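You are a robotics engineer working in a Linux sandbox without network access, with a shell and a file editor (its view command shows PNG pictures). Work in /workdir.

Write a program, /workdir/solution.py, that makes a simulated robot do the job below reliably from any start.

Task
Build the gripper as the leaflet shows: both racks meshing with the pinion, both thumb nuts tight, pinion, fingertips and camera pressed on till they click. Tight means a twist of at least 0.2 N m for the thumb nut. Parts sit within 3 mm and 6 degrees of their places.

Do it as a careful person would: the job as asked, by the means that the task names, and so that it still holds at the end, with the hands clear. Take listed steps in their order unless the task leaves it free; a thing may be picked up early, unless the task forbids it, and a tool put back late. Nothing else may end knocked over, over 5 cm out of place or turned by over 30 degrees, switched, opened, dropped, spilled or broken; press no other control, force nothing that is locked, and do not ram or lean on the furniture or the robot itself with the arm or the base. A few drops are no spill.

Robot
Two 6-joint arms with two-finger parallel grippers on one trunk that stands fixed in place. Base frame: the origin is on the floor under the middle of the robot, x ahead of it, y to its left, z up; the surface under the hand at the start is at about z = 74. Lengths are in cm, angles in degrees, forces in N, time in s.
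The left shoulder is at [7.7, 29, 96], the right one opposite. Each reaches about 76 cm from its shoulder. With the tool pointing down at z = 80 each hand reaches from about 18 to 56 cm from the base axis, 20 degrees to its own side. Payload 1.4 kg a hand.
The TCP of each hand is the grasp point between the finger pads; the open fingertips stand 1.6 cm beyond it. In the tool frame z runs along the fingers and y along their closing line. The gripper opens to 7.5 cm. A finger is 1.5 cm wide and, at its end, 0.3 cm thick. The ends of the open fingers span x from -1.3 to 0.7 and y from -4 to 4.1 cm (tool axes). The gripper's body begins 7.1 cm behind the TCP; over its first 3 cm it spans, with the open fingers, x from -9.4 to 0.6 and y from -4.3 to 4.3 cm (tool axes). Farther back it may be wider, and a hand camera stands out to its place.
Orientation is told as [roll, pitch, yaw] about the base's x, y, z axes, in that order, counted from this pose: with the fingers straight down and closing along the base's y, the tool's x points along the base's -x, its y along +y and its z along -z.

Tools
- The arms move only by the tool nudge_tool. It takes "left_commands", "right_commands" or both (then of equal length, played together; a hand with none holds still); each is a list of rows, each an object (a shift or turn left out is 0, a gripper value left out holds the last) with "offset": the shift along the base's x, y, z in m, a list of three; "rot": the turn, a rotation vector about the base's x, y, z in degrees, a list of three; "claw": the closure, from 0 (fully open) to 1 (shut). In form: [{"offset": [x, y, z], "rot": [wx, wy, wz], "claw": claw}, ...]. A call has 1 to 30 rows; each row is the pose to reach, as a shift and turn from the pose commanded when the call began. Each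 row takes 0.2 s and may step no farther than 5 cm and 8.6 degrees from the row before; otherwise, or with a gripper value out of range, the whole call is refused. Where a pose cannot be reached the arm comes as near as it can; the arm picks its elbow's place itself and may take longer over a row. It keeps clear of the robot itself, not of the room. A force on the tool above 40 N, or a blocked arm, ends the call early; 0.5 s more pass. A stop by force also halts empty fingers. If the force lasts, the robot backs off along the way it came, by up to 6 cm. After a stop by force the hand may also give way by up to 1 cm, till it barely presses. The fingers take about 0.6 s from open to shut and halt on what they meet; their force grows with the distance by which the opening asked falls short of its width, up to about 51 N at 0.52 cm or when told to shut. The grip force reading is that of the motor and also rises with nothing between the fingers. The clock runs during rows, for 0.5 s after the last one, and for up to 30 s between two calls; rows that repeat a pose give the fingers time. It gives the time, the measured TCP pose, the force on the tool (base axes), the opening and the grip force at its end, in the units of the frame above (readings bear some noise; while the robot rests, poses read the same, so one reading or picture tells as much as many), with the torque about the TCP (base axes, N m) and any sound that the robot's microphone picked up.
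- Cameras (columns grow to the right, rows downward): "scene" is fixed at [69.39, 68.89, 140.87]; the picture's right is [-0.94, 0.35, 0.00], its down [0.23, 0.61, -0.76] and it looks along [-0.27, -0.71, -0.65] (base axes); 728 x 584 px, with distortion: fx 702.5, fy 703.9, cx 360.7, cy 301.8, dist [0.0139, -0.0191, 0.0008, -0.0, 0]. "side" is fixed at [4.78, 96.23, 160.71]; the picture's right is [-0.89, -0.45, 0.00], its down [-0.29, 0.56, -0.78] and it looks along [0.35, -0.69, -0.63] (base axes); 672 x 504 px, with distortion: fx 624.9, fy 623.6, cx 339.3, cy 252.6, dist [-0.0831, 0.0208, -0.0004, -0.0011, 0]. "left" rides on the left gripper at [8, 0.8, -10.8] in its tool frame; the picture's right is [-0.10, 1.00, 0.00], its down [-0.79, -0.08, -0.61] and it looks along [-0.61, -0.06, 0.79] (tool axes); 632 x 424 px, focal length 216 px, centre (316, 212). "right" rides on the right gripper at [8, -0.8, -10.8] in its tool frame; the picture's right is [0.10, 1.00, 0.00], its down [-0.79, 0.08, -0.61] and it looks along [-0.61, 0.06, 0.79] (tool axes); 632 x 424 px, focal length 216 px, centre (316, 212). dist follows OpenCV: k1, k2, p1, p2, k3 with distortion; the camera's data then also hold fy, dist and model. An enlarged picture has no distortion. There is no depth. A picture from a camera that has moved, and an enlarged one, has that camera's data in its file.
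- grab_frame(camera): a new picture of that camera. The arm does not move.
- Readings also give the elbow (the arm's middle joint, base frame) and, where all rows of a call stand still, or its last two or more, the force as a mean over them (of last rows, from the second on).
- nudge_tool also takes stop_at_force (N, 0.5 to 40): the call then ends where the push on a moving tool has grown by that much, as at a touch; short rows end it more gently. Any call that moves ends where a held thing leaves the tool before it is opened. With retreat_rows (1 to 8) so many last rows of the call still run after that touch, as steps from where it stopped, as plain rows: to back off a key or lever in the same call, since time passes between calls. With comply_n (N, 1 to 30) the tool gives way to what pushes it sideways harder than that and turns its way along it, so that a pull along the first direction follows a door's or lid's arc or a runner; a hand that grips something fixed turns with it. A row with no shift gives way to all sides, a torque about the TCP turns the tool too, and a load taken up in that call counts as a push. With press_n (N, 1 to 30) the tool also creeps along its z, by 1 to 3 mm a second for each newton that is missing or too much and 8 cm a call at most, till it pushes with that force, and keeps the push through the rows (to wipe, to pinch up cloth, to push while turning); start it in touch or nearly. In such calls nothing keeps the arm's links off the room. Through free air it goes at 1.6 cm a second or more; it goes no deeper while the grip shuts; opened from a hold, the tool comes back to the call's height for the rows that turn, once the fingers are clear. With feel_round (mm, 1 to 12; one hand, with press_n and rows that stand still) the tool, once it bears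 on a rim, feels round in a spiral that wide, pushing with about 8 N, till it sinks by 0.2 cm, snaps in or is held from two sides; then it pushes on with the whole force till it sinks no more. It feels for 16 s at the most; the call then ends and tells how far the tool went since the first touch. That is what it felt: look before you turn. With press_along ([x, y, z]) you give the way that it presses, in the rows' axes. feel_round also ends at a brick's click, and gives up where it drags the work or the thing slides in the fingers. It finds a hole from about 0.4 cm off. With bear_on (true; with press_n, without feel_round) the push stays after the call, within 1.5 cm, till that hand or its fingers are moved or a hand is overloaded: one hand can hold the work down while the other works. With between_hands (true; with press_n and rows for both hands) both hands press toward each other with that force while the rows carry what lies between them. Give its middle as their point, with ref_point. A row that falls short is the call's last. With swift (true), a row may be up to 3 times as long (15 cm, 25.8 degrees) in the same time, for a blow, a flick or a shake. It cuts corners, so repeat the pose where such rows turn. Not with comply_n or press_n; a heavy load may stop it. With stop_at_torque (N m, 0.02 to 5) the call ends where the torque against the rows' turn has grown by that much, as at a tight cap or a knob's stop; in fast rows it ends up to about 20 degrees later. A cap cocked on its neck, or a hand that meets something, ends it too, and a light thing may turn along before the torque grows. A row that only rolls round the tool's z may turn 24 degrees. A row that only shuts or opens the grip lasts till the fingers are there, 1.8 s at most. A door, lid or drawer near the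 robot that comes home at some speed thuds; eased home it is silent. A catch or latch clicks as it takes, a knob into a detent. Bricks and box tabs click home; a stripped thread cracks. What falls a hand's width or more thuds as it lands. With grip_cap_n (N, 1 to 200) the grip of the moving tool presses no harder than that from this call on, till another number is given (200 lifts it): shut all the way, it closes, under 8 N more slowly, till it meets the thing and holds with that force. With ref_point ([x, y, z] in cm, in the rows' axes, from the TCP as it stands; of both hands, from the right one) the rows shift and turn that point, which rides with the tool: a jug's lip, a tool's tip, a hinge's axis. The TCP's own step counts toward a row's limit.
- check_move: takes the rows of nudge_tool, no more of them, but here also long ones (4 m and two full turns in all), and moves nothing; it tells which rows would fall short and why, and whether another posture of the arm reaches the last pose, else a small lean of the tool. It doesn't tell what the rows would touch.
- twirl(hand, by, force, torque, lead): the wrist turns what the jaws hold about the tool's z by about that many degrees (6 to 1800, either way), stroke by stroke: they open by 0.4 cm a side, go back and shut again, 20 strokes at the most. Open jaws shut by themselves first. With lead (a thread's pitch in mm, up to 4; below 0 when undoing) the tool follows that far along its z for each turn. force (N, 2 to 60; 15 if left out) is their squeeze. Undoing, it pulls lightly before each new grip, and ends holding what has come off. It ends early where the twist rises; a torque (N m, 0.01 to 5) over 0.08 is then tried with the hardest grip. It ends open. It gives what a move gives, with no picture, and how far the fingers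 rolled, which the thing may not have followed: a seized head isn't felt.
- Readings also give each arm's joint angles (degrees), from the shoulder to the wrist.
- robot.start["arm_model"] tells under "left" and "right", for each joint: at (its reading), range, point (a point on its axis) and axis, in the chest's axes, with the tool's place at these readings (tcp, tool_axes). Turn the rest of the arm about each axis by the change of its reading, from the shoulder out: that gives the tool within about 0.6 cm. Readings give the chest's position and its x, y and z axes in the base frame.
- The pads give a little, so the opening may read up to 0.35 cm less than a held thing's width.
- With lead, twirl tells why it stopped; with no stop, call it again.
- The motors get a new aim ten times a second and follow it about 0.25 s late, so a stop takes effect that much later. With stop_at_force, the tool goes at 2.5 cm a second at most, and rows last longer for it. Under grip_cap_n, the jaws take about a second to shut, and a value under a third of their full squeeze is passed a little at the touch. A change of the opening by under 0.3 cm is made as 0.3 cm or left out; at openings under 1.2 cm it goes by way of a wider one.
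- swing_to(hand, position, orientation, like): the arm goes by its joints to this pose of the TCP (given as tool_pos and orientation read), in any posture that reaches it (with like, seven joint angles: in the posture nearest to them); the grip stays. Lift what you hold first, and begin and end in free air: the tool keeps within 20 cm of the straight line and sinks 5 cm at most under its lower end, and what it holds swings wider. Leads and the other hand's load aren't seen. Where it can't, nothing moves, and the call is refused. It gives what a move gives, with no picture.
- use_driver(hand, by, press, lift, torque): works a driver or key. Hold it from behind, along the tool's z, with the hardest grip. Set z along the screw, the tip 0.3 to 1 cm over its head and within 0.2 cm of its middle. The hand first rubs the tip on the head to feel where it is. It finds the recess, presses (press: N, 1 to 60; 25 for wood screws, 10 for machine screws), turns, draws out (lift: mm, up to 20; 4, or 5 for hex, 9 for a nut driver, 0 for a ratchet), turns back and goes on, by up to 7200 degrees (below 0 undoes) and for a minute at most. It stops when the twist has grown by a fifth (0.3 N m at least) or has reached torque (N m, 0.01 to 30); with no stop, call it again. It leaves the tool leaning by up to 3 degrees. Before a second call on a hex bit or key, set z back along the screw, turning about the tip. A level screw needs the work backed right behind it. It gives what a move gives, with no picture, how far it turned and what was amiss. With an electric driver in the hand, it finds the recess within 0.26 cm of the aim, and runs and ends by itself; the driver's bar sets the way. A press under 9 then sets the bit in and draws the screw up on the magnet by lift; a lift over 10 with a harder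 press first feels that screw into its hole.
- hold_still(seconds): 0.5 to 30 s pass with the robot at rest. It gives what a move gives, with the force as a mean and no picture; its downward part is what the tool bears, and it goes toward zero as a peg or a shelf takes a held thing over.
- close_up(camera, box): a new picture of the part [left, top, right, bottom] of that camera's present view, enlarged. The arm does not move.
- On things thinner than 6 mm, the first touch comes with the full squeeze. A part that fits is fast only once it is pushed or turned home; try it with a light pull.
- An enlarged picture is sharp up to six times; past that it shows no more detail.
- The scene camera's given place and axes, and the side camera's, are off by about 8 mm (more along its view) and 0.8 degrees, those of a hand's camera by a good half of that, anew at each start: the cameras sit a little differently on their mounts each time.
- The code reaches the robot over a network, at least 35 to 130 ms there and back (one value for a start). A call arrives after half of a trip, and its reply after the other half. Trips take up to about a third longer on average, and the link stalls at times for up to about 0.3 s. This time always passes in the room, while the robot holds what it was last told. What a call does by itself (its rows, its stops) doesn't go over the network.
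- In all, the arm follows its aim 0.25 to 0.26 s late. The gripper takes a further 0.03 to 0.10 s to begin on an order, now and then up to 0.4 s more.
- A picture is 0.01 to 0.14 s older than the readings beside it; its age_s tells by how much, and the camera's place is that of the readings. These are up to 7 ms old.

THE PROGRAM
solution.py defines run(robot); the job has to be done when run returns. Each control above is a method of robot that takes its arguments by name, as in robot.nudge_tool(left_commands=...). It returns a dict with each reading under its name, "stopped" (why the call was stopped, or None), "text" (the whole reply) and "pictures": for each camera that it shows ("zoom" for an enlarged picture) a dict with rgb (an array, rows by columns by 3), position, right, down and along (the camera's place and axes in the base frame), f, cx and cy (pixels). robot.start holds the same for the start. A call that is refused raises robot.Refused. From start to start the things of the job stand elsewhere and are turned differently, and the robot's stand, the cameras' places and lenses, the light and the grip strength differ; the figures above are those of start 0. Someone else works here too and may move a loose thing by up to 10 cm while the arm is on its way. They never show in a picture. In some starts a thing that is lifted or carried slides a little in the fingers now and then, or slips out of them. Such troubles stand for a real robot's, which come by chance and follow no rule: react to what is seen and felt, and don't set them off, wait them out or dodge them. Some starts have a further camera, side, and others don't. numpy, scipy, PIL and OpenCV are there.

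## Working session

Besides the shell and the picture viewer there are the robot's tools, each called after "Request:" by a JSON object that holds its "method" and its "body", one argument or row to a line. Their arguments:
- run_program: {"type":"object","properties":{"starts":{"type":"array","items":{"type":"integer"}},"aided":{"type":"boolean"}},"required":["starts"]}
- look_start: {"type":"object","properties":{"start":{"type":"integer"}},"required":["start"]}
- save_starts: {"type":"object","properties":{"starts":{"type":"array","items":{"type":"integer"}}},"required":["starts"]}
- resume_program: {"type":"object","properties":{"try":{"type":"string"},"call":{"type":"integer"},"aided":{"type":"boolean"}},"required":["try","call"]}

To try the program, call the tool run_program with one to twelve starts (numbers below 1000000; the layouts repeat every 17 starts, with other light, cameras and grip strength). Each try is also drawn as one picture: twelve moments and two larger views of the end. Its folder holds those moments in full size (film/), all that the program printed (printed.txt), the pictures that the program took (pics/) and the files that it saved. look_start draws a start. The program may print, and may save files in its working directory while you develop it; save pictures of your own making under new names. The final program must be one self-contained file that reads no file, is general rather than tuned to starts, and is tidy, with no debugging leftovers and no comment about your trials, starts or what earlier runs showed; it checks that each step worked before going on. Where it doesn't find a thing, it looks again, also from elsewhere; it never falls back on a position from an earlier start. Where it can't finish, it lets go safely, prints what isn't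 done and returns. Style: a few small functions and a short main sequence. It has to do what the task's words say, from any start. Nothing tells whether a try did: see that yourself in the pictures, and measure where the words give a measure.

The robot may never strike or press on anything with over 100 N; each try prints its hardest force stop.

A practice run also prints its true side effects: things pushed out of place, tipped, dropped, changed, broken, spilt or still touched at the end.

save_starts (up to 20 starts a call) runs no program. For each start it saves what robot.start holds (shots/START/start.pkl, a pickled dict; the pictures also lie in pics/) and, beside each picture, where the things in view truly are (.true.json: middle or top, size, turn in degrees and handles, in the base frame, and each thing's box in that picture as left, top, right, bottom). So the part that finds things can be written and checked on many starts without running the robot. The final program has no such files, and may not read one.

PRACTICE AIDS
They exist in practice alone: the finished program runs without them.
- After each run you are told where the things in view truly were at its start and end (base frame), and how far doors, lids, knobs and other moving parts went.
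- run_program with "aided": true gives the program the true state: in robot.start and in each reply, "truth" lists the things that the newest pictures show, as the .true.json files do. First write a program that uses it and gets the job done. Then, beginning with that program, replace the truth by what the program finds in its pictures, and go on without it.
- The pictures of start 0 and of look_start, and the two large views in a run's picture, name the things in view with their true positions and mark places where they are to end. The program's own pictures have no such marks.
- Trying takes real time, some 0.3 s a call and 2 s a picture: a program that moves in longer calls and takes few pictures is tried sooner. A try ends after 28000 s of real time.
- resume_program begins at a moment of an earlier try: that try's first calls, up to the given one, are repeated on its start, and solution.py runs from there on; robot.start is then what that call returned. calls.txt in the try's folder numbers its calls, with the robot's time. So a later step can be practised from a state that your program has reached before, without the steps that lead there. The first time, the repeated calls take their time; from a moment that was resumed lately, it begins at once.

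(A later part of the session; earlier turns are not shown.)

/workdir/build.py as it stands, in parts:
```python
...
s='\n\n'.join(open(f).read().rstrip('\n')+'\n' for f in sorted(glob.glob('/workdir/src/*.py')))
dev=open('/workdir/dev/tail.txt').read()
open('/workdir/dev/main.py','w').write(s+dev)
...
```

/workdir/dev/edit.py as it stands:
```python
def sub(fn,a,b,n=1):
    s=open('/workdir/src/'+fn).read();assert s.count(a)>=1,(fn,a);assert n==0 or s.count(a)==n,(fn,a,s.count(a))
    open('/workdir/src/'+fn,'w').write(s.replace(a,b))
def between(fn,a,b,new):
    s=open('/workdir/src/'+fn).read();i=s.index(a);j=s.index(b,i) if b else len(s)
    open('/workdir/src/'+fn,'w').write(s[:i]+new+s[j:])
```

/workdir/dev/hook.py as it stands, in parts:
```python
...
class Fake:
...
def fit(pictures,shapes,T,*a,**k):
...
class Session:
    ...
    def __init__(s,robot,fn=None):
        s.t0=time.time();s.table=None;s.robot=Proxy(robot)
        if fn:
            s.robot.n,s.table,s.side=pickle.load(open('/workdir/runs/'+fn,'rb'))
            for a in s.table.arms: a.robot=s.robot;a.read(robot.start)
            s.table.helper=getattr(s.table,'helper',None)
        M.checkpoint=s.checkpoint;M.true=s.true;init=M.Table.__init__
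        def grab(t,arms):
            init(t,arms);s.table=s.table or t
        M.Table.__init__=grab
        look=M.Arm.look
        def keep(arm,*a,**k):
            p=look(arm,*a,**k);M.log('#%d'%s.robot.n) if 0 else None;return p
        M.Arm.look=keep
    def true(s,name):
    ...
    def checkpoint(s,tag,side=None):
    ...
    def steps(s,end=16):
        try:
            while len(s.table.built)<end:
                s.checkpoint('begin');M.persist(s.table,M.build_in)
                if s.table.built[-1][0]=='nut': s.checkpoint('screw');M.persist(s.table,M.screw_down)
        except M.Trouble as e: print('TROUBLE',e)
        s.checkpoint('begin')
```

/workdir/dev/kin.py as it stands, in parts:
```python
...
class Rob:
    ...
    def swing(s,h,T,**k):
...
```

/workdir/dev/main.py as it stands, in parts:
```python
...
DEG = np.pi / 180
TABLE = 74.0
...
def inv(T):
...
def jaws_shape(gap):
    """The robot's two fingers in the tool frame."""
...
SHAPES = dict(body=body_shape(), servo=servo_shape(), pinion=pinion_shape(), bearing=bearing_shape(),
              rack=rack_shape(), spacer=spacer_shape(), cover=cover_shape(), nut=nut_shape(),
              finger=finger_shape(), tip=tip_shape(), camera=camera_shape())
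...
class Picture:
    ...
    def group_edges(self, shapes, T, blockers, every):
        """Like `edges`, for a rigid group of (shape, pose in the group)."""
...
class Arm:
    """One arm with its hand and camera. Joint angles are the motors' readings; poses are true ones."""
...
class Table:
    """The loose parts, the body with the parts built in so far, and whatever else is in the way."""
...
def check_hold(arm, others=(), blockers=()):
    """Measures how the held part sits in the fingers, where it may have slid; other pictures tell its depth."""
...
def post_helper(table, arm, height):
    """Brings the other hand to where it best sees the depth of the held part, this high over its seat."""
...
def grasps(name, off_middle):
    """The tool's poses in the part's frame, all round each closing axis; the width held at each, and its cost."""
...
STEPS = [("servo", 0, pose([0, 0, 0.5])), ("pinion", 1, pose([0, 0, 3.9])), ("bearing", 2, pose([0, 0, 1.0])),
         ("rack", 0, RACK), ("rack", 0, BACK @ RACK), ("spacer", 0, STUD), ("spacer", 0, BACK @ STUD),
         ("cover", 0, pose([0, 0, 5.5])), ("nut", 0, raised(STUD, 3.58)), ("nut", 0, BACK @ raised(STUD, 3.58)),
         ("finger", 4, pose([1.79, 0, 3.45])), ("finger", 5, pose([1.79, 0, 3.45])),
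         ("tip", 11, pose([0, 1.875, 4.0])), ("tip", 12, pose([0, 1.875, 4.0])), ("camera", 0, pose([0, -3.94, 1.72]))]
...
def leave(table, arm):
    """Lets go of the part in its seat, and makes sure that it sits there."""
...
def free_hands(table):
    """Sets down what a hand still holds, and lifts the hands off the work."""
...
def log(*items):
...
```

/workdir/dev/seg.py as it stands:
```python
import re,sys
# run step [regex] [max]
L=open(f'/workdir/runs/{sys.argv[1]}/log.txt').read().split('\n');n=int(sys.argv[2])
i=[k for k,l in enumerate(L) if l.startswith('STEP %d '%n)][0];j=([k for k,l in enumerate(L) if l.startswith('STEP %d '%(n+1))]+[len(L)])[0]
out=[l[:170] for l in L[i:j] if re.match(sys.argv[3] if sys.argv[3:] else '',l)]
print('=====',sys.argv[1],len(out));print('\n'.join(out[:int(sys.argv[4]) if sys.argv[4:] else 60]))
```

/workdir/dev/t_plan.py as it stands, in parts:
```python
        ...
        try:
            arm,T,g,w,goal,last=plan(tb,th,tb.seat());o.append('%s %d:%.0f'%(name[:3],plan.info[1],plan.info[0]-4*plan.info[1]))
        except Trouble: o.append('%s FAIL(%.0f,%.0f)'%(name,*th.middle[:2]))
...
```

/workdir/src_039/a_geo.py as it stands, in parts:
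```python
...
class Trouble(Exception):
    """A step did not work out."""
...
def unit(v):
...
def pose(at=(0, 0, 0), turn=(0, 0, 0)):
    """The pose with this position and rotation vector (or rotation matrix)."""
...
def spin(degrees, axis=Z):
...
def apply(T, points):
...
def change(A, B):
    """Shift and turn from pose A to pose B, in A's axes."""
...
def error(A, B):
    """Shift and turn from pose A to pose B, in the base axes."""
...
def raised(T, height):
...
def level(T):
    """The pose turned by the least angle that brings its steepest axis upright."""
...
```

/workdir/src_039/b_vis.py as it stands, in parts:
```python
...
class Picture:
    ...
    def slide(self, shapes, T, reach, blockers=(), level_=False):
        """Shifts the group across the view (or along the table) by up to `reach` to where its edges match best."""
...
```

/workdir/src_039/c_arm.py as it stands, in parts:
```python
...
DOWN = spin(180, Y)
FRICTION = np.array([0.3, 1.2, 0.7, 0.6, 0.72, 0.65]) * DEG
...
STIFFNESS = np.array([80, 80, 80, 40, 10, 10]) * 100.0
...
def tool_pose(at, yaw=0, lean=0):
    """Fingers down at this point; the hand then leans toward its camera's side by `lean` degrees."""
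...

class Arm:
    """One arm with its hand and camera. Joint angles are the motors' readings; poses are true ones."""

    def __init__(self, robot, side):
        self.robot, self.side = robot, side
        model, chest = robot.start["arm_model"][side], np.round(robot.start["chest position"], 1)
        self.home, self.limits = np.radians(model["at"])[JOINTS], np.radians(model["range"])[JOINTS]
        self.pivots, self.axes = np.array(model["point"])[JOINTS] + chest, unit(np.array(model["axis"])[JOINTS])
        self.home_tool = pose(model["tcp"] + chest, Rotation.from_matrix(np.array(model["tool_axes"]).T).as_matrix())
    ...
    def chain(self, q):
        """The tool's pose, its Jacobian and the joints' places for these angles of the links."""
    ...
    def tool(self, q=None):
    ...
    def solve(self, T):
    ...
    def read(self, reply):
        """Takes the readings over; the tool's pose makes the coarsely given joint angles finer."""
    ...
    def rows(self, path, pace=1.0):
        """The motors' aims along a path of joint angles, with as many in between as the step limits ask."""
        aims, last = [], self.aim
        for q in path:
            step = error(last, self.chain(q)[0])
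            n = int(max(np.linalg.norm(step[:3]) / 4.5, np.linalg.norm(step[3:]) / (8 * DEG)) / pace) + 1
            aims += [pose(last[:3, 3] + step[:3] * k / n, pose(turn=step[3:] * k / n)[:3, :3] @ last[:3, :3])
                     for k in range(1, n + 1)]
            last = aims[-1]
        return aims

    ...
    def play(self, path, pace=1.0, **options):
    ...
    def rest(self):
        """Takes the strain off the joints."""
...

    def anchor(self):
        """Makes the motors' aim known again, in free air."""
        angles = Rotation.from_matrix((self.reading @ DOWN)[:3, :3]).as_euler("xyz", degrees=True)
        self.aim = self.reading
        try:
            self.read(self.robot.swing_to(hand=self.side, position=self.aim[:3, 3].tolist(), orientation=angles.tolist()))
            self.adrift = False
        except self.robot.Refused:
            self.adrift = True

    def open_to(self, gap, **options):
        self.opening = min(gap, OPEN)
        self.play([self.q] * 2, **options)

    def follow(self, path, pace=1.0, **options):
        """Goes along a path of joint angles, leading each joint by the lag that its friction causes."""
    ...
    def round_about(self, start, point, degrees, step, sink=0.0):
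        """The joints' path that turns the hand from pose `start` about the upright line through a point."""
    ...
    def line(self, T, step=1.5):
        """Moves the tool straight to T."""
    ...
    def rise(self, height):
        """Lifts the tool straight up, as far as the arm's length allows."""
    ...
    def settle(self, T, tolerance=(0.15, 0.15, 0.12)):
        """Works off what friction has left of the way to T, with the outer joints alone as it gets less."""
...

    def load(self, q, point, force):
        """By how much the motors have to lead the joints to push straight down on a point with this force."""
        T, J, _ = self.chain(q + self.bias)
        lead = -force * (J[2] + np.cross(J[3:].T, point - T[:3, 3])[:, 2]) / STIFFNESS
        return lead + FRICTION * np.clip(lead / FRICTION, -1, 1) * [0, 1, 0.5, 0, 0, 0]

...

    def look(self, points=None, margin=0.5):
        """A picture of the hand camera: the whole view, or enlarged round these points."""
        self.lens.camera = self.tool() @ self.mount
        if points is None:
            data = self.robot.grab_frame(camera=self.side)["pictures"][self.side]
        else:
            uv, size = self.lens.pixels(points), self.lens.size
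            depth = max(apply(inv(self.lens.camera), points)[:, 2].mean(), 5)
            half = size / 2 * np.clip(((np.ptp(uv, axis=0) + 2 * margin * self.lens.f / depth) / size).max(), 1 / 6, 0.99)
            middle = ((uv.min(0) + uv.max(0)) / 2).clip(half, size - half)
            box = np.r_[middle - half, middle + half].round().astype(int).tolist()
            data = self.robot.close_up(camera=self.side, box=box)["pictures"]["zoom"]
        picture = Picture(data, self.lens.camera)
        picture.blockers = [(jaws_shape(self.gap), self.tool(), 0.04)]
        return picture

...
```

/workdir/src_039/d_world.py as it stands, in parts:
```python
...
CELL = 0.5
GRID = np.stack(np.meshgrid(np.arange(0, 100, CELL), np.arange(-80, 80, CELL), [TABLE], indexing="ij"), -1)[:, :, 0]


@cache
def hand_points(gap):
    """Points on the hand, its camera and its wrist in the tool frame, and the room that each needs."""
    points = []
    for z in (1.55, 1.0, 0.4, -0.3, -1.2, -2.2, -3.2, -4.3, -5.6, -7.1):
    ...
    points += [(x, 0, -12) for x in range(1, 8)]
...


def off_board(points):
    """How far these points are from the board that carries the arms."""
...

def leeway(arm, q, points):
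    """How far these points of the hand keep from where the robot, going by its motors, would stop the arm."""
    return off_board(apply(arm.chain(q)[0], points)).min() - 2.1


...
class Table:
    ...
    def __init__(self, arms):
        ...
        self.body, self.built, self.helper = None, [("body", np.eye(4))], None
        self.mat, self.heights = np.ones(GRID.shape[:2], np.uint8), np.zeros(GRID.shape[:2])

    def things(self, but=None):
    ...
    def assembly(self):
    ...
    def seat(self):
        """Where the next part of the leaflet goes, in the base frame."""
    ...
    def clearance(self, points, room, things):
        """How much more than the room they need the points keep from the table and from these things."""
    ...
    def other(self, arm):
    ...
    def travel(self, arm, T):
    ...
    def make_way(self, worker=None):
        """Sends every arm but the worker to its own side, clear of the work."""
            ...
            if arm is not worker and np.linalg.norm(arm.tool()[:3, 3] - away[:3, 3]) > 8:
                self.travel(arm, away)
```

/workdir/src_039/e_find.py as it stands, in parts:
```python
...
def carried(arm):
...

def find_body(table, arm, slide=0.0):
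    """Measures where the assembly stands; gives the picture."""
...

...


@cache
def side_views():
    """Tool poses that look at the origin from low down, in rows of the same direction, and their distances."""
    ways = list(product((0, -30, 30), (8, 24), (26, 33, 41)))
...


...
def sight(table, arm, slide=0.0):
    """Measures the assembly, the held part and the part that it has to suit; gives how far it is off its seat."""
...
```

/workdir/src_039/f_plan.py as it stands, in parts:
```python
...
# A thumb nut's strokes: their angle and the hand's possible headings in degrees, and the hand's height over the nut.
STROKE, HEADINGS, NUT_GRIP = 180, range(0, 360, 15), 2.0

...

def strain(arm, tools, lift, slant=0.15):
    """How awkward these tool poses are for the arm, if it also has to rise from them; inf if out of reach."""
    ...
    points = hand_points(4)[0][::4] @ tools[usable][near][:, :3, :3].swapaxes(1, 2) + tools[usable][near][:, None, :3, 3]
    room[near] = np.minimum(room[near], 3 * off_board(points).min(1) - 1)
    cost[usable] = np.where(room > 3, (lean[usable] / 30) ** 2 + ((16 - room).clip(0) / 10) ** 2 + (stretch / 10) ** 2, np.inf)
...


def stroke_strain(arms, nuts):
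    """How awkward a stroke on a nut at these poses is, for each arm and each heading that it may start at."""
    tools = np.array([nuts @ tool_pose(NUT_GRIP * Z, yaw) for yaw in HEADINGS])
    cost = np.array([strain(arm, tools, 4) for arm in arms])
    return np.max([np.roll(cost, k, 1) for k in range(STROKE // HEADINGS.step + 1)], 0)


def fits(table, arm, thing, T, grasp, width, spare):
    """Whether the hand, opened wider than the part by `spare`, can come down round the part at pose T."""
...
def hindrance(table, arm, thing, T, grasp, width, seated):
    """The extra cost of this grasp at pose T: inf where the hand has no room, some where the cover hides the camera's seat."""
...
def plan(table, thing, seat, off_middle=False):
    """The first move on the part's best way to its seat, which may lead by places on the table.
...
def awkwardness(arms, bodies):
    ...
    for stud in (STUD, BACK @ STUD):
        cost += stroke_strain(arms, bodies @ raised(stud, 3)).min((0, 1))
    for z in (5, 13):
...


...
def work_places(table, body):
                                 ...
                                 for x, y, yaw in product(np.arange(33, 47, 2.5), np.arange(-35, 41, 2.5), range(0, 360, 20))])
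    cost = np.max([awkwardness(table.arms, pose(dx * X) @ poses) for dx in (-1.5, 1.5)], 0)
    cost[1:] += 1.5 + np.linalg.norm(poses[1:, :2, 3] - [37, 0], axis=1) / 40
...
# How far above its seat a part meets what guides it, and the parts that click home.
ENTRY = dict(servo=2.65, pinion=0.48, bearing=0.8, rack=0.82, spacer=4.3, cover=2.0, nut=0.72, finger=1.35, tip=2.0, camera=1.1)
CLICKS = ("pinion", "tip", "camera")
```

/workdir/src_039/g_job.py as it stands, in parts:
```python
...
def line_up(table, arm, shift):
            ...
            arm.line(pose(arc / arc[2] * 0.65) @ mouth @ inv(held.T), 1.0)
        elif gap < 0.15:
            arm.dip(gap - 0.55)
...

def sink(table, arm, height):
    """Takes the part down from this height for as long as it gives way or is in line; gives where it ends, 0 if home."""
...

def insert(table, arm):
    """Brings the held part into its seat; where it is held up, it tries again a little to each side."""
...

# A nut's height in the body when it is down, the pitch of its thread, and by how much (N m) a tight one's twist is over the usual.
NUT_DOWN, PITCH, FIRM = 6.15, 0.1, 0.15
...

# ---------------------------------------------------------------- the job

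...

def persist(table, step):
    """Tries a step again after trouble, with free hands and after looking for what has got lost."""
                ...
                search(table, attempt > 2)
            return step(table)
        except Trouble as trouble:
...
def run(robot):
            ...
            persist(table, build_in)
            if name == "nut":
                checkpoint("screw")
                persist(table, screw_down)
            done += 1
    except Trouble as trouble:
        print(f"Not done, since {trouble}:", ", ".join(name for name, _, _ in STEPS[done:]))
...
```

```bash
cd /workdir && cat > /tmp/e1.py <<'E'
import sys; sys.path.insert(0,'/workdir/dev')
from edit import *
# ---- keep-out
s=open('/workdir/src/d_world.py').read()
i=s.index('@cache\ndef hand_points');j=s.index('def leeway')
block=s[i:j]
open('/workdir/src/d_world.py','w').write(s[:i]+s[j:])
block+='''def kept_off(T, gap):
    """The tool pose, shifted as little as keeps the robot from stopping the hand at its own board."""
    for _ in range(4):
        points = apply(T, hand_points(gap)[0])
        nearest = points[off_board(points).argmin()]
        if off_board(nearest) > 2.35:
            break
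        T = pose((2.4 - off_board(nearest)) * unit(off_board(nearest + 0.01 * np.eye(3)) - off_board(nearest))) @ T
    return T


'''
sub('c_arm.py','class Arm:',block+'class Arm:')
sub('c_arm.py','step = error(last, self.chain(q)[0])','step = error(last, kept_off(self.chain(q)[0], max(self.gap, self.opening)))')
sub('d_world.py','''    return off_board(apply(arm.chain(q)[0], points)).min() - 2.1
''','''    points = apply(arm.chain(q)[0], points)
    return min(off_board(points).min() - 2.1, (cdist(points[:, :2], POSTS[:, :2]) - POSTS[:, 2]).min())
''')
sub('d_world.py','''[:, :, 0]

''','''[:, :, 0]
POSTS = np.array([[-7, 0, 12], [6, 30, 8], [6, -30, 8]])  # the robot's mast and its arms' bases: x, y and radius

''')
between('c_arm.py','    def anchor(self):','    def open_to','''    def swing(self, aim, q):
        """Lets the robot find its own way to this aim of the motors, in a posture like q."""
        angles = Rotation.from_matrix((aim @ DOWN)[:3, :3]).as_euler("xyz", degrees=True)
        try:
            self.read(self.robot.swing_to(hand=self.side, position=aim[:3, 3].tolist(), orientation=angles.tolist(),
                                          like=np.insert(q / DEG, 2, 0).tolist()))
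            self.aim, self.adrift = aim, False
        except self.robot.Refused:
            self.aim, self.adrift = self.reading, True

    def anchor(self):
        """Makes the motors' aim known again, in free air."""
        self.swing(kept_off(self.reading, self.gap), self.q)

''')
between('d_world.py','''                self.travel(arm, away)''',None,'''                try:
                    self.travel(arm, away)
                except Trouble:
                    if arm.tool()[2, 3] < TABLE + 18 or arm.held:
                        raise
                    arm.swing(arm.chain(arm.solve(away))[0], arm.solve(away))
''')
# ---- presses
between('c_arm.py','    def load(self','    def look(self','''    def load(self, q, point, force, moving=(0, 1, 0.5, 0, 0, 0)):
        """By how much the motors have to lead the joints to put this force on a point, if these joints are to move."""
        T, J, _ = self.chain(q + self.bias)
        lead = (J[:3].T + np.cross(J[3:].T, point - T[:3, 3])) @ force / STIFFNESS
        return lead + FRICTION * np.clip(3 * lead / FRICTION, -1, 1) * moving

    def press(self, point, force, shove):
        """Shoves a point of the hand sideways with one force, and then presses it down with the other."""
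        aside, down = self.load(self.q, point, shove, (0, 0, 0, 1, 1, 0)), self.load(self.q, point, -force * Z)
        with suppress(Trouble):
            self.play([self.q + aside * s for s in (0.4, 0.7, 1, 1) if shove.any()]
                      + [self.q + aside + down * s for s in (0.2, 0.4, 0.6, 0.8, 1, 1, 1)])
        log("press", force, shove.round(1), self.reply[self.side + "_wrist_force"], self.sounds)
        self.rest()

''')
between('g_job.py','def sink(','def insert(','''def shove(table, name, off):
    """The sideways force that centres a pinion on its shaft's tip, or a meshing rack over its groove; else none."""
    across = table.body[:3, 1]
    way = -across * (across @ off[:3]) if name == "rack" else -off[:3] * [1, 1, 0]
    caught = name in ("pinion", "rack") and off[2] < ENTRY[name] - (0.2 if name == "rack" else 0.06)
    return unit(way) * min(1.2 + 13 * np.linalg.norm(way), 4) * (caught and 0.05 < np.linalg.norm(way) < 0.5)


def sink(table, arm, height):
    """Takes the part down from this height for as long as it gives way or is in line; gives where it ends, 0 if home."""
    held = arm.held
    clicks = held.name in CLICKS
    forces = [19, 25, 30] if clicks else [5, 5, 8] if held.name == "rack" else [5, 8]
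    while "snap" not in arm.sounds or not clicks:
        off = sight(table, arm)
        log("sink", off)
        if off[2] < 0.17 and not clicks:
            break
        aside = shove(table, held.name, off)
        if 0.4 < off[2] < height - 0.25 and not aside.any():
            arm.line(raised(table.seat(), -0.15) @ inv(held.T), 0.6)
        elif forces and (aside.any() or np.hypot(*off[:2]) < (0.2 if off[2] < ENTRY[held.name] - 0.25 else 0.1)):
            arm.press((arm.tool() @ held.T)[:3, 3], forces.pop(0), aside)
        else:
            return max(off[2], 0.01)
        height = off[2]
    return 0


''')
sub('f_plan.py','pinion=0.48','pinion=0.42')
sub('g_job.py','elif gap < 0.15:','elif gap < 0.18:')
# ---- finding the body
between('e_find.py','def find_body(','@cache\ndef side_views','''def find_body(table, arm, slide=0.0, guesses=()):
    """Measures where the assembly stands, near its last pose or one of the guesses; gives the picture."""
    shapes, starts, blockers = table.assembly(), [table.body, *guesses], carried(arm)
    corners = np.vstack([apply(at, shape.vertices) for shape, at in shapes])
    close = arm.look(np.vstack([apply(T, corners) for T in starts]), 0.5 + slide)

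    def best(picture, starts):
        return max((fit([picture], shapes, T, [0.5, 0.5, 0.25, 0.009, 0.009, 0.06], 16, blockers, raised(level(T), TABLE - T[2, 3]))
                    for T in starts), key=lambda found: found[1])
    T, score = best(close, [close.slide(shapes, T, slide, blockers, level_=True)[0] if slide else T for T in starts])
    if score < 0.45:
        starts = [table.body @ spin(yaw) for yaw in (-5, 0, 5)]
        starts += [close.slide(shapes, T, 1.5, blockers, level_=True)[0] for T in starts]
        T, score = max((T, score), best(close, starts), key=lambda found: found[1])
    log("body", score, error(table.body, T))
    if score < 0.4:
        whole = arm.look()
        slid = [whole.slide(shapes, table.body @ spin(yaw), 12, blockers, level_=True) for yaw in range(-84, 85, 6)]
        elsewhere, better = best(whole, [T for T, _ in sorted(slid, key=lambda guess: -guess[1])[:6]])
        log("body again", better, error(table.body, elsewhere))
        moved = better > max(score + 0.1, 0.4) and np.abs(apply(elsewhere, corners) - apply(T, corners)).max() > 0.7
        table.body = elsewhere if moved else table.body
        if moved or score < 0.27:
            raise Trouble("the body is not where it was")
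    table.body = T
    return close


''')
# ---- nuts
between('g_job.py',"# A nut's height in the body","# ---------------------------------------------------------------- the job",'''# A nut's height in the body when it is down, and the pitch of its thread.
NUT_DOWN, PITCH = 6.15, 0.1
# The twists (N m, beyond what free turning takes) that show a tight nut: alone, and with the body turning along.
FIRM, STIFF = 0.27, 0.22


def stroke(table, arm, k, usual):
    """Turns the k-th part, a nut, piece by piece till it feels firm; gives the angle turned and the twist after each piece.

    The hand presses the body on the table meanwhile, so that it stays.
    """
    arm.open_to(0)
    if abs(arm.gap - 2.4) > 0.3:
        raise Trouble("the nut is not between the fingers")
    axis, twists, nut = arm.tool()[:3, 3], [], table.built[k][1]
    piece = 15 if nut[2, 3] < NUT_DOWN + 0.1 else 30
    path = np.array([q + arm.load(q, axis, -14 * Z) for q in arm.round_about(arm.tool(), axis, -STROKE, 7.6)])
    arm.play(np.linspace(arm.q, path[0], 4)[1:])
    for rows in np.split(path[1:], STROKE // piece):
        arm.play(rows)
        twists.append(arm.reply[arm.side + "_torque"][2])
        table.built[k] = "nut", raised(nut, -min(PITCH * piece * len(twists) / 360, nut[2, 3] - NUT_DOWN))
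        if twists[-1] > usual + FIRM or len(twists) > 1 and min(twists[-2:]) > usual + STIFF:
            break
    log("stroke", str(np.array(twists).round(2)), "usual", usual, "gap", arm.gap, arm.reply[arm.side + "_wrist_force"], true("nut"))
    arm.rest()
    arm.open_to(3.6)
    return piece * len(twists), twists


def screw_down(table, k):
    """Turns the k-th part, a thumb nut, till it is down and tight."""
    nut = table.built[k][1]
    cost = stroke_strain(table.arms, table.body @ nut)
    if cost.min() == np.inf:
        raise Trouble("the nut is out of reach")
    a, heading = np.unravel_index(cost.argmin(), cost.shape)
    arm, hold = table.arms[a], raised(nut, NUT_DOWN - nut[2, 3]) @ tool_pose(NUT_GRIP * Z, HEADINGS[heading])
    table.make_way(arm)
    arm.opening = 4.0
    table.travel(arm, raised(table.body @ hold, 3))
    for height in (1.9, 0):
        find_body(table, arm, 1.0)
        start = raised(level(table.body) @ hold, height)
        arm.line(start, 0.6)
        arm.settle(start)
    for _ in range(24):
        usual, before = np.median(table.free_twists), table.body
        turn, twists = stroke(table, arm, k, usual)
        arm.follow(arm.round_about(start, start[:3, 3], -turn, 20)[::-1], 2.8, swift=True)
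        find_body(table, arm, 1.0, [before @ nut @ spin(-a) @ inv(nut) for a in (7, 14, 21, 28) if turn < STROKE or twists[-1] > usual + STIFF])
        if twists[-1] > usual + (STIFF if change(before, table.body)[5] < -5 * DEG else FIRM):
            arm.rise(3.5)
            if table.built[k][1][2, 3] > NUT_DOWN + 0.2:
                raise Trouble("the nut jams before it is down")
            return
        table.free_twists += twists
        start = level(table.body) @ hold
        arm.settle(start)
    raise Trouble("the nut does not get tight")


''')
sub('d_world.py','''        self.mat, self.heights = np.ones''','''        self.free_twists = [0.12]  # what the wrist reads while a nut turns freely
        self.mat, self.heights = np.ones''')
sub('f_plan.py','range(0, 360, 15), 2.0','range(0, 360, 15), 2.2')
sub('g_job.py','def persist(table, step):','def persist(table, step, *details):')
sub('g_job.py','return step(table)','return step(table, *details)')
sub('g_job.py','''            if name == "nut":
                checkpoint("screw")
                persist(table, screw_down)
''','''            if name == "nut":
                checkpoint("screw")
                for k in reversed([k for k, (part, _) in enumerate(table.built) if part == "nut"]):
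                    persist(table, screw_down, k)
''')
# ---- work places
sub('f_plan.py','def strain(arm, tools, lift, slant=0.15):','def strain(arm, tools, lift, slant=0.15, margin=0):')
sub('f_plan.py','3 * off_board(points).min(1) - 1)','3 * (off_board(points).min(1) - margin) - 1)')
sub('f_plan.py','strain(arm, tools, 4) for arm','strain(arm, tools, 4, margin=margin) for arm')
sub('f_plan.py','def stroke_strain(arms, nuts):','def stroke_strain(arms, nuts, margin=0):')
sub('f_plan.py','stroke_strain(arms, bodies @ raised(stud, 3))','stroke_strain(arms, bodies @ raised(stud, 3), 2)')
sub('f_plan.py','for dx in (-1.5, 1.5)]','for dx in (-3.5, 1)]')
E
python3 /tmp/e1.py && python3 build.py && sed -i "s/if s.table.built\[-1\]\[0\]=='nut': s.checkpoint('screw');M.persist(s.table,M.screw_down)/if s.table.built[-1][0]=='nut': s.checkpoint('screw');[M.persist(s.table,M.screw_down,k) for k in range(len(s.table.built)-1,8,-1)]/; s/s.table.helper=getattr(s.table,'helper',None)/s.table.free_twists=getattr(s.table,'free_twists',[.12])/" dev/hook.py && cd dev && (time python3 t_plan.py 0 1 2 3 4 5 6 7 8 > /tmp/p1.txt &  python3 t_plan.py 9 10 11 12 13 14 15 16 > /tmp/p2.txt; wait; cat /tmp/p1.txt /tmp/p2.txt)
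```

```text
0 inf (48.80 14.64 74.00 y-6.0 t0.0) -> 0 1.4 (35.50 -22.50 74.00 y-20.0 t0.0) n2 4s
    ser 2:0, pin 1:0, bea 2:0, rac 2:4, rac 2:0, spa 2:0, spa 1:6, cov 1:0, nut 2:4, nut 1:0, fin 1:0, fin 2:2, tip 2:5, tip 2:5, cam 2:12 7s
1 1.5 (43.17 17.87 74.00 y-23.0 t0.0) stay 5s
    ser 2:1, pin 1:0, bea 1:0, rac 1:1, rac 1:1, spa 1:0, spa 1:0, cov 1:0, nut 1:0, nut 2:0, fin 1:3, fin 2:0, tip 2:5, tip 2:5, cam 2:14 7s
2 inf (41.45 6.32 74.00 y95.0 t0.0) -> 0 1.4 (40.50 5.00 74.00 y-120.0 t0.0) n1 4s
    ser 1:3, pin 1:0, bea 1:0, rac 1:0, rac 1:0, spa 1:0, spa 1:0, cov 1:1, nut 1:0, nut 1:0, fin 1:1, fin 1:4, tip 3:5, tip 3:10, cam 1:12 8s
3 inf (30.05 -3.17 74.00 y-94.0 t0.0) -> 0 1.4 (35.50 27.50 74.00 y180.0 t0.0) n2 4s
    ser 2:0, pin 1:1, bea 1:0, rac 1:1, rac 1:1, spa 1:0, spa 1:1, cov 1:0, nut 1:0, nut 2:0, fin 2:2, fin 2:0, tip 2:5, tip 2:5, cam 2:11 6s
4 1.8 (40.92 17.15 74.00 y5.0 t0.0) stay 4s
    ser 1:0, pin 1:6, bea 1:0, rac 1:0, rac 1:6, spa 1:1, spa 1:0, cov 1:3, nut 1:0, nut 2:4, fin 1:0, fin 2:0, tip 3:5, tip 3:11, cam 2:15 6s
5 inf (29.65 16.37 74.00 y-86.0 t0.0) -> 0 1.4 (38.00 -20.00 74.00 y-140.0 t0.0) n1 5s
    ser 2:0, pin 1:2, bea 2:0, rac 2:0, rac 2:0, spa 2:0, spa 2:0, cov 1:7, nut 1:0, nut 1:0, fin 1:1, fin 2:2, tip 3:5, tip 2:5, cam 2:14 7s
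6 inf (31.25 6.58 74.00 y-85.0 t0.0) -> 0 1.4 (40.50 7.50 74.00 y-120.0 t0.0) n1 4s
    ser 1:0, pin 1:3, bea 1:0, rac 1:0, rac 2:4, spa 1:0, spa 1:1, cov 1:3, nut 2:4, nut 2:0, fin 2:4, fin 2:2, tip 2:5, tip 3:5, cam 2:12 6s
7 inf (38.17 20.04 74.00 y119.0 t0.0) -> 0 1.4 (38.00 17.50 74.00 y180.0 t0.0) n1 4s
    ser 1:0, pin 1:0, bea 1:0, rac 1:0, rac 1:3, spa 1:0, spa 1:0, cov 1:0, nut 1:0, nut 1:1, fin 1:2, fin 2:1, tip 2:5, tip 3:5, cam 2:12 6s
8 1.8 (37.23 7.25 74.00 y4.0 t0.0) stay 3s
    ser 2:0, pin 1:0, bea 1:0, rac 1:0, rac 1:1, spa 1:0, spa 1:2, cov 1:0, nut 1:3, nut 1:0, fin 1:0, fin 1:1, tip 3:5, tip 2:5, cam 3:15 6s
9 inf (46.37 14.79 74.00 y-66.0 t0.0) -> 0 1.4 (38.00 10.00 74.00 y180.0 t0.0) n2 5s
    ser 2:4, pin 1:0, bea 1:0, rac 2:0, rac 2:1, spa 1:0, spa 1:0, cov 1:3, nut 1:0, nut 2:0, fin 2:4, fin 2:0, tip 3:5, tip 2:6, cam 2:12 8s
10 2.9 (33.10 25.71 74.00 y-71.0 t0.0) -> 0 1.4 (38.00 -10.00 74.00 y0.0 t0.0) n1 5s
    ser 2:0, pin 1:0, bea 1:1, rac 2:1, rac 1:1, spa 1:1, spa 1:0, cov 1:1, nut 1:5, nut 1:0, fin 1:0, fin 2:2, tip 2:5, tip 3:6, cam 2:12 7s
11 inf (60.88 5.15 74.00 y1.0 t0.0) -> 0 1.4 (38.00 -22.50 74.00 y-140.0 t0.0) n2 4s
    ser 2:8, pin 1:2, bea 2:0, rac 1:1, rac 2:0, spa 2:0, spa 2:0, cov 1:1, nut 1:0, nut 1:6, fin 1:1, fin 2:4, tip 3:5, tip 2:5, cam 2:12 7s
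12 4.0 (47.93 14.09 74.00 y-103.0 t0.0) -> 0 1.4 (35.50 7.50 74.00 y40.0 t0.0) n1 4s
    ser 1:3, pin 1:0, bea 1:0, rac 2:4, rac 1:0, spa 1:0, spa 1:6, cov 1:1, nut 1:0, nut 1:2, fin 2:2, fin 2:2, tip 3:5, tip 2:5, cam 2:12 7s
13 inf (52.61 33.28 74.00 y110.0 t0.0) -> 0 1.4 (43.00 30.00 74.00 y180.0 t0.0) n1 5s
    ser 1:0, pin 1:0, bea 1:0, rac 1:0, rac 1:0, spa 1:0, spa 1:0, cov 1:3, nut 1:0, nut 1:0, fin 2:0, fin 2:0, tip 3:5, tip 3:5, cam 2:11 7s
14 6.0 (50.54 20.98 74.00 y-97.0 t0.0) -> 0 1.4 (38.00 -2.50 74.00 y140.0 t0.0) n1 4s
    ser 1:6, pin 1:0, bea 1:0, rac 1:0, rac 1:4, spa 1:0, spa 1:1, cov 1:1, nut 1:0, nut 1:1, fin 2:2, fin 2:7, tip 2:5, tip 3:8, cam 2:12 7s
15 inf (56.90 15.95 74.00 y0.0 t0.0) -> 0 1.4 (38.00 -7.50 74.00 y160.0 t0.0) n2 4s
    ser 2:1, pin 1:0, bea 1:0, rac 1:2, rac 2:0, spa 1:0, spa 2:3, cov 1:14, nut 1:0, nut 1:2, fin 2:2, fin 1:3, tip 3:5, tip 3:5, cam 2:12 6s
16 3.2 (39.78 5.84 74.00 y7.0 t0.0) -> 0 1.4 (38.00 5.00 74.00 y20.0 t0.0) n1 3s
    ser 1:1, pin 1:1, bea 1:1, rac 1:0, rac 1:0, spa 1:0, spa 1:1, cov 1:1, nut 1:0, nut 1:1, fin 1:0, fin 1:2, tip 3:5, tip 3:5, cam 2:12 5s
real	0m59.843s
user	0m53.817s
sys	0m4.857s
```

```bash
cd /workdir/dev && grep -h "== cover" ../runs/039_start*/log.txt; for s in 34 37 38 39 40 41 42 43 45; do python3 seg.py 039_start$s 8 '^body' 30 | awk '/^body/{printf "%s ",($2=="again"?"A"$3:$2)}END{print ""}'; done; cat > t_vis.py <<'E'
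from hook import *
from main import *
arms=[Arm(Fake(0),h) for h in('left','right')];tb=Table(arms);tb.body=pose([38,10,74]);arm=arms[0]
for name,_,_ in STEPS:
    seat=tb.seat();holds,widths,_=grasps(name,False);o=[]
    for g,w in zip(holds,widths):
        T=seat@g;lean=np.sign(np.cross(T[:3,1],Z)@T[:3,2])*np.degrees(np.arccos(-T[2,2].clip(-1,1)))
        if abs(lean)<45 and abs(T[2,1])<.1 and w==widths[0] and round(lean)%20==0:
            c=[]
            for h in(2.5,.6):
                M_=raised(seat,ENTRY[name]+h);tool=M_@g;arm.lens.camera=tool@arm.mount;arm.lens.blockers=[]
                P,uv,N=arm.lens.group_edges(tb.assembly(),tb.body,[(jaws_shape(w),tool,.04),(SHAPES[name],M_,.08)],1);c.append(len(P))
            o.append('%d:%d/%d'%(round(-np.sign(T[2,0])*abs(lean)),*c))
    print(name,*o[:12]);tb.built.append((name,inv(tb.body)@seat))
E
python3 t_vis.py
```

```text
== cover right 1 w 5.8 at [42. -7. 76.] lean 30 29
== cover right 1 w 5.8 at [43.  3. 76.] lean 10 10
== cover right 1 w 5.8 at [42. -7. 76.] lean 0 0
== cover left 1 w 5.8 at [49. -5. 76.] lean 20 21
== cover right 1 w 5.8 at [56. -2. 76.] lean 30 30
== cover right 1 w 5.8 at [44. -7. 76.] lean 0 0
== cover left 1 w 5.8 at [36.  7. 76.] lean 0 0
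== cover left 1 w 5.8 at [36. 31. 74.] lean 0 0
== cover left 1 w 5.8 at [36. 30. 74.] lean 0 0
== cover left 1 w 5.8 at [32. 25. 75.] lean 20 20
== cover right 1 w 5.8 at [35. -6. 76.] lean 10 10
== cover right 1 w 5.8 at [50. -4. 76.] lean 20 20
== cover right 1 w 5.8 at [40.  2. 76.] lean 0 0
== cover right 1 w 5.8 at [ 53. -16.  76.] lean 10 10
0.72 0.7 0.73 0.72 0.7 0.69 0.73 0.72 0.7 
0.59 0.6 0.61 0.64 0.6 0.63 0.53 0.64 0.62 
0.76 0.72 0.72 0.74 0.67 0.66 0.64 
0.77 0.73 0.77 0.72 0.75 0.72 0.64 
0.67 0.65 0.82 0.59 0.65 0.68 0.62 0.7 0.7 0.66 0.71 0.7 0.74 
0.0 A0.81 0.16 A0.68 0.23 A0.74 0.73 0.77 0.71 0.69 0.72 0.75 0.72 0.68 
0.7 0.71 0.67 0.7 0.69 0.69 0.74 0.62 
0.76 0.76 0.67 0.73 0.71 0.71 0.73 
0.66 0.66 0.7 0.71 0.7 0.7 0.68 0.67 
servo 0:795/789 -20:680/701 -40:615/641 40:766/795 20:821/822 0:746/746 20:811/782 40:842/808 -40:504/512 -20:615/610
pinion 0:1027/939 -20:923/925 -40:745/793 40:1132/1000 20:1153/979 0:1085/990 20:1175/1026 40:1137/1041 -40:836/859 -20:875/872
bearing 0:1103/1009 -20:993/994 -40:781/830 40:1112/1104 20:1193/1057 0:1177/1087 20:1201/1110 40:1197/1171 -40:875/906 -20:943/932
rack 0:1279/1272 -20:1165/1196 -40:1014/1075 40:1151/1075 20:1237/1176 0:1109/983 20:1247/1074 40:1313/1112 -40:380/462 -20:810/790
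rack 0:1525/1462 -20:1410/1447 -40:1434/1499 40:1409/1309 20:1429/1362 0:1255/1075 20:1463/1266 40:1460/1239 -40:434/520 -20:851/820
spacer 0:1987/1940 -20:1953/1905 -40:1823/1899 40:1263/1469 20:1737/1695 0:1215/1122 20:1443/1186 40:1880/1449 -40:588/519 -20:1005/832
spacer 0:1981/1888 -20:2175/2127 -40:2132/2175 40:1181/1374 20:1552/1577 0:1216/1176 20:1373/1156 40:1858/1381 -40:612/491 -20:1120/960
cover 0:110/108 -20:0/0 -40:0/0 40:1290/912 20:483/326 0:139/165 20:522/326 40:1313/927 -40:0/3 -20:38/59
nut 0:720/656 -20:775/738 -40:836/842 40:592/613 20:672/649 0:733/705 20:802/747 40:1033/891 -40:176/182 -20:529/479
nut 0:861/775 -20:1089/977 -40:1149/1163 40:643/823 20:703/737 0:1003/969 20:1090/1034 40:1008/1159 -40:176/182 -20:575/442
finger 0:1605/1601 -20:1478/1467 -40:1132/1151 40:1835/1858 20:1708/1649 0:1821/1764 20:1881/1837 40:1864/1964 -40:1064/1109 -20:1602/1606
finger 0:2056/2048 -20:1878/1848 -40:1413/1425 40:2223/2279 20:2170/2112 0:1965/1905 20:2018/1972 40:2085/2143 -40:1319/1356 -20:1805/1790
tip 0:1651/1502 -20:1622/1596 -40:1476/1420 40:994/1119 20:1431/1404 0:1399/1380 20:1605/1434 40:1561/1520 -40:1323/1243 -20:1456/1430
tip 0:1709/1568 -20:1646/1620 -40:1564/1476 40:922/1000 20:1465/1449 0:1387/1380 20:1608/1401 40:1511/1486 -40:1329/1216 -20:1402/1361
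camera 0:2350/2341 -20:1764/1560 -40:2441/2497 40:2427/2092 20:2709/2525 0:1165/877 20:1569/1133 40:2047/1749 -40:893/1229 -20:966/915
```

```bash
cd /workdir && cat > /tmp/e2.py <<'E'
import sys; sys.path.insert(0,'/workdir/dev')
from edit import *
between('f_plan.py','def hindrance(','def plan(','''def hindrance(table, arm, thing, T, grasp, width, seated):
    """The extra cost of this grasp at pose T: inf where the hand has no room, some where its camera sees the seat badly."""
    if not fits(table, arm, thing, T, grasp, width, 0.7 if seated else 1.6):
        return np.inf
    if not seated or thing.name == "body":
        return 0
    mouth = raised(T, ENTRY[thing.name])
    arm.lens.camera = mouth @ grasp @ arm.mount
    in_sight = next(arm.lens.group_edges(table.assembly(), table.body, [(thing.shape, mouth, 0.08)], 2))
    ray = np.linspace(apply(mouth, thing.shape.middle), arm.lens.camera[:3, 3], 30)[3:]
    hidden = thing.name == "camera" and table.clearance(ray, np.zeros(len(ray)), table.things(thing)) < 0.7
    return 16 * hidden + 8 * (len(in_sight) < 130)


''')
E
python3 /tmp/e2.py && python3 build.py && cd dev && sed -i "s/o.append('%s %d:%.0f'%(name\[:3\],plan.info\[1\],plan.info\[0\]-4\*plan.info\[1\]))/o.append('%s %d:%.0f'%(name[:3],plan.info[1],plan.info[0]-4*plan.info[1])+(' L%d'%(-np.sign((goal@g)[2,0])*np.degrees(np.arccos(-(goal@g)[2,2].clip(-1,1)))) if name=='cover' else ''))/" t_plan.py && (python3 t_plan.py 0 1 2 3 4 5 6 7 8 > /tmp/p1.txt &  python3 t_plan.py 9 10 11 12 13 14 15 16 > /tmp/p2.txt; wait; cat /tmp/p1.txt /tmp/p2.txt | grep -o "cov [^,]*\|.*FAIL.*\|.*STUCK.*" | tr '\n' ';'); cat t_noway.py
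```

```text
cov 1:3 L19;cov 1:3 L19;cov 1:3 L19;cov 1:3 L19;cov 1:3 L19;cov 1:7 L30;cov 1:3 L19;cov 1:3 L19;cov 1:3 L19;cov 1:3 L19;cov 1:3 L19;cov 1:3 L20;cov 1:3 L19;cov 1:3 L19;cov 1:3 L19;cov 1:14 L40;cov 1:3 L19;from hook import *
from main import *
for fn in sys.argv[1:]:
    n,tb,side=pickle.load(open('/workdir/runs/'+fn,'rb'))
    name=STEPS[len(tb.built)-1][0];print(fn,'body',show(tb.body),'seat',show(tb.seat()))
    for th in tb.loose:
        if th.name!=name: continue
        print(' part',show(th.T),th.middle.round(1))
        for om in (False,True):
            holds,widths,_=grasps(name,om)
            for label,T in (('start',th.T),('seat',tb.seat())):
                poses=T@twins(name)
                for arm in tb.arms:
                    c=strain(arm,poses[:,None]@holds,5)
                    ok=[(t,g) for t,g in np.argwhere(c<np.inf) if fits(tb,arm,th,poses[t],holds[g],widths[g],1.6 if label=='start' else .7)]
                    print('   ',om,label,arm.side,'reach',(c<np.inf).sum(),'fits',len(ok),sorted({(float(widths[g]),int(round(np.sign((poses[t]@holds[g])[2,0])*-np.degrees(np.arccos(-(poses[t]@holds[g])[2,2].clip(-1,1)))))) for t,g in ok})[:14])
        try: r=plan(tb,th,tb.seat());print('  plan',plan.info)
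        except Trouble as e: print('  ',e)
```

```bash
cd /workdir && ls runs/039_start43 runs/039_start38 | grep screw; cat > solution.py <<'E'
import sys; sys.path.insert(0,'/workdir/dev')
import hook,main
from main import *
def run(robot):
    s=hook.Session(robot,'039_start40/5hover_341.pkl');table,arm=s.table,s.arm()
    check_hold(arm);find_body(table,arm,1.5);post_helper(table,arm,ENTRY['rack']+.4);sight(table,arm);insert(table,arm);leave(table,arm);main.log('TRUE',main.true('rack'))
    s.steps(11)
    main.free_hands(table)
E
```

```text
10screw_605.pkl
11screw_945.pkl
10screw_594.pkl
```

Request:
{"method": "resume_program", "body": {
  "try": "039_start40",
  "call": 341,
  "aided": true
}}

```text
start 40: the program ran to its end; ended at 1643 s after 834 calls; force stops 0; side effects: none; picture: runs/041_start40/film.png
truly, at the start (base frame, cm): gripper body middle [30.3, 6.5, 77.8], turned -85.0 degrees; servo middle [53.1, 33.3, 76.2], turned 71.0 degrees; ball bearing middle [38.5, 24.9, 75.5], turned -118.0 degrees; cover plate middle [44.7, -6.8, 75.7], turned 13.0 degrees; gear rack middle [47.5, 19.6, 76.4], turned -37.0 degrees; black spacer middle [50.6, 2.4, 75.1], turned 103.0 degrees; gripper finger middle [60.2, -19.5, 77.0], turned 18.0 degrees; gear rack middle [68.9, 34.1, 76.4], turned -20.0 degrees; black spacer middle [36.3, 16.3, 75.1], turned -167.0 degrees; gripper finger middle [60.6, -1.9, 77.0], turned -30.0 degrees; brass pinion middle [59.9, 17.9, 74.9], turned 100.0 degrees; thumb nut middle [37.4, -17.3, 74.6], turned -134.0 degrees; rubber fingertip middle [27.0, -12.4, 74.7], turned -116.0 degrees; thumb nut middle [64.0, 4.0, 74.6], turned -122.0 degrees; rubber fingertip middle [53.4, 6.5, 74.7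], turned 9.0 degrees; wrist camera middle [44.3, 44.6, 74.8], turned 19.0 degrees
truly, at the end (base frame, cm): gripper body middle [32.9, 3.5, 77.8], turned 44.0 degrees; servo middle [32.9, 4.8, 76.7], turned 44.0 degrees; ball bearing middle [32.2, 4.1, 79.7], turned -69.0 degrees; cover plate middle [32.2, 4.2, 79.8], turned 44.0 degrees; gear rack middle [33.7, 3.2, 79.1], turned -136.0 degrees; black spacer middle [28.5, 0.5, 78.3], turned 136.0 degrees; gripper finger middle [60.2, -19.5, 77.0], turned 18.0 degrees; gear rack middle [30.7, 5.1, 79.1], turned 44.0 degrees; black spacer middle [35.9, 7.8, 78.3], turned -118.0 degrees; gripper finger middle [60.6, -1.9, 77.0], turned -30.0 degrees; brass pinion middle [32.2, 4.1, 79.3], turned 157.0 degrees; thumb nut middle [35.9, 7.8, 80.8], turned 166.0 degrees; rubber fingertip middle [27.0, -12.4, 74.7], turned -116.0 degrees; thumb nut middle [28.5, 0.5, 80.8], turned -83.0 degrees; rubber fingertip middle [53.4, 6.5, 74.7], turned 9.0 degrees; wrist camera middle [44.3, 44.6, 74.8], turned 19.0 degrees
```

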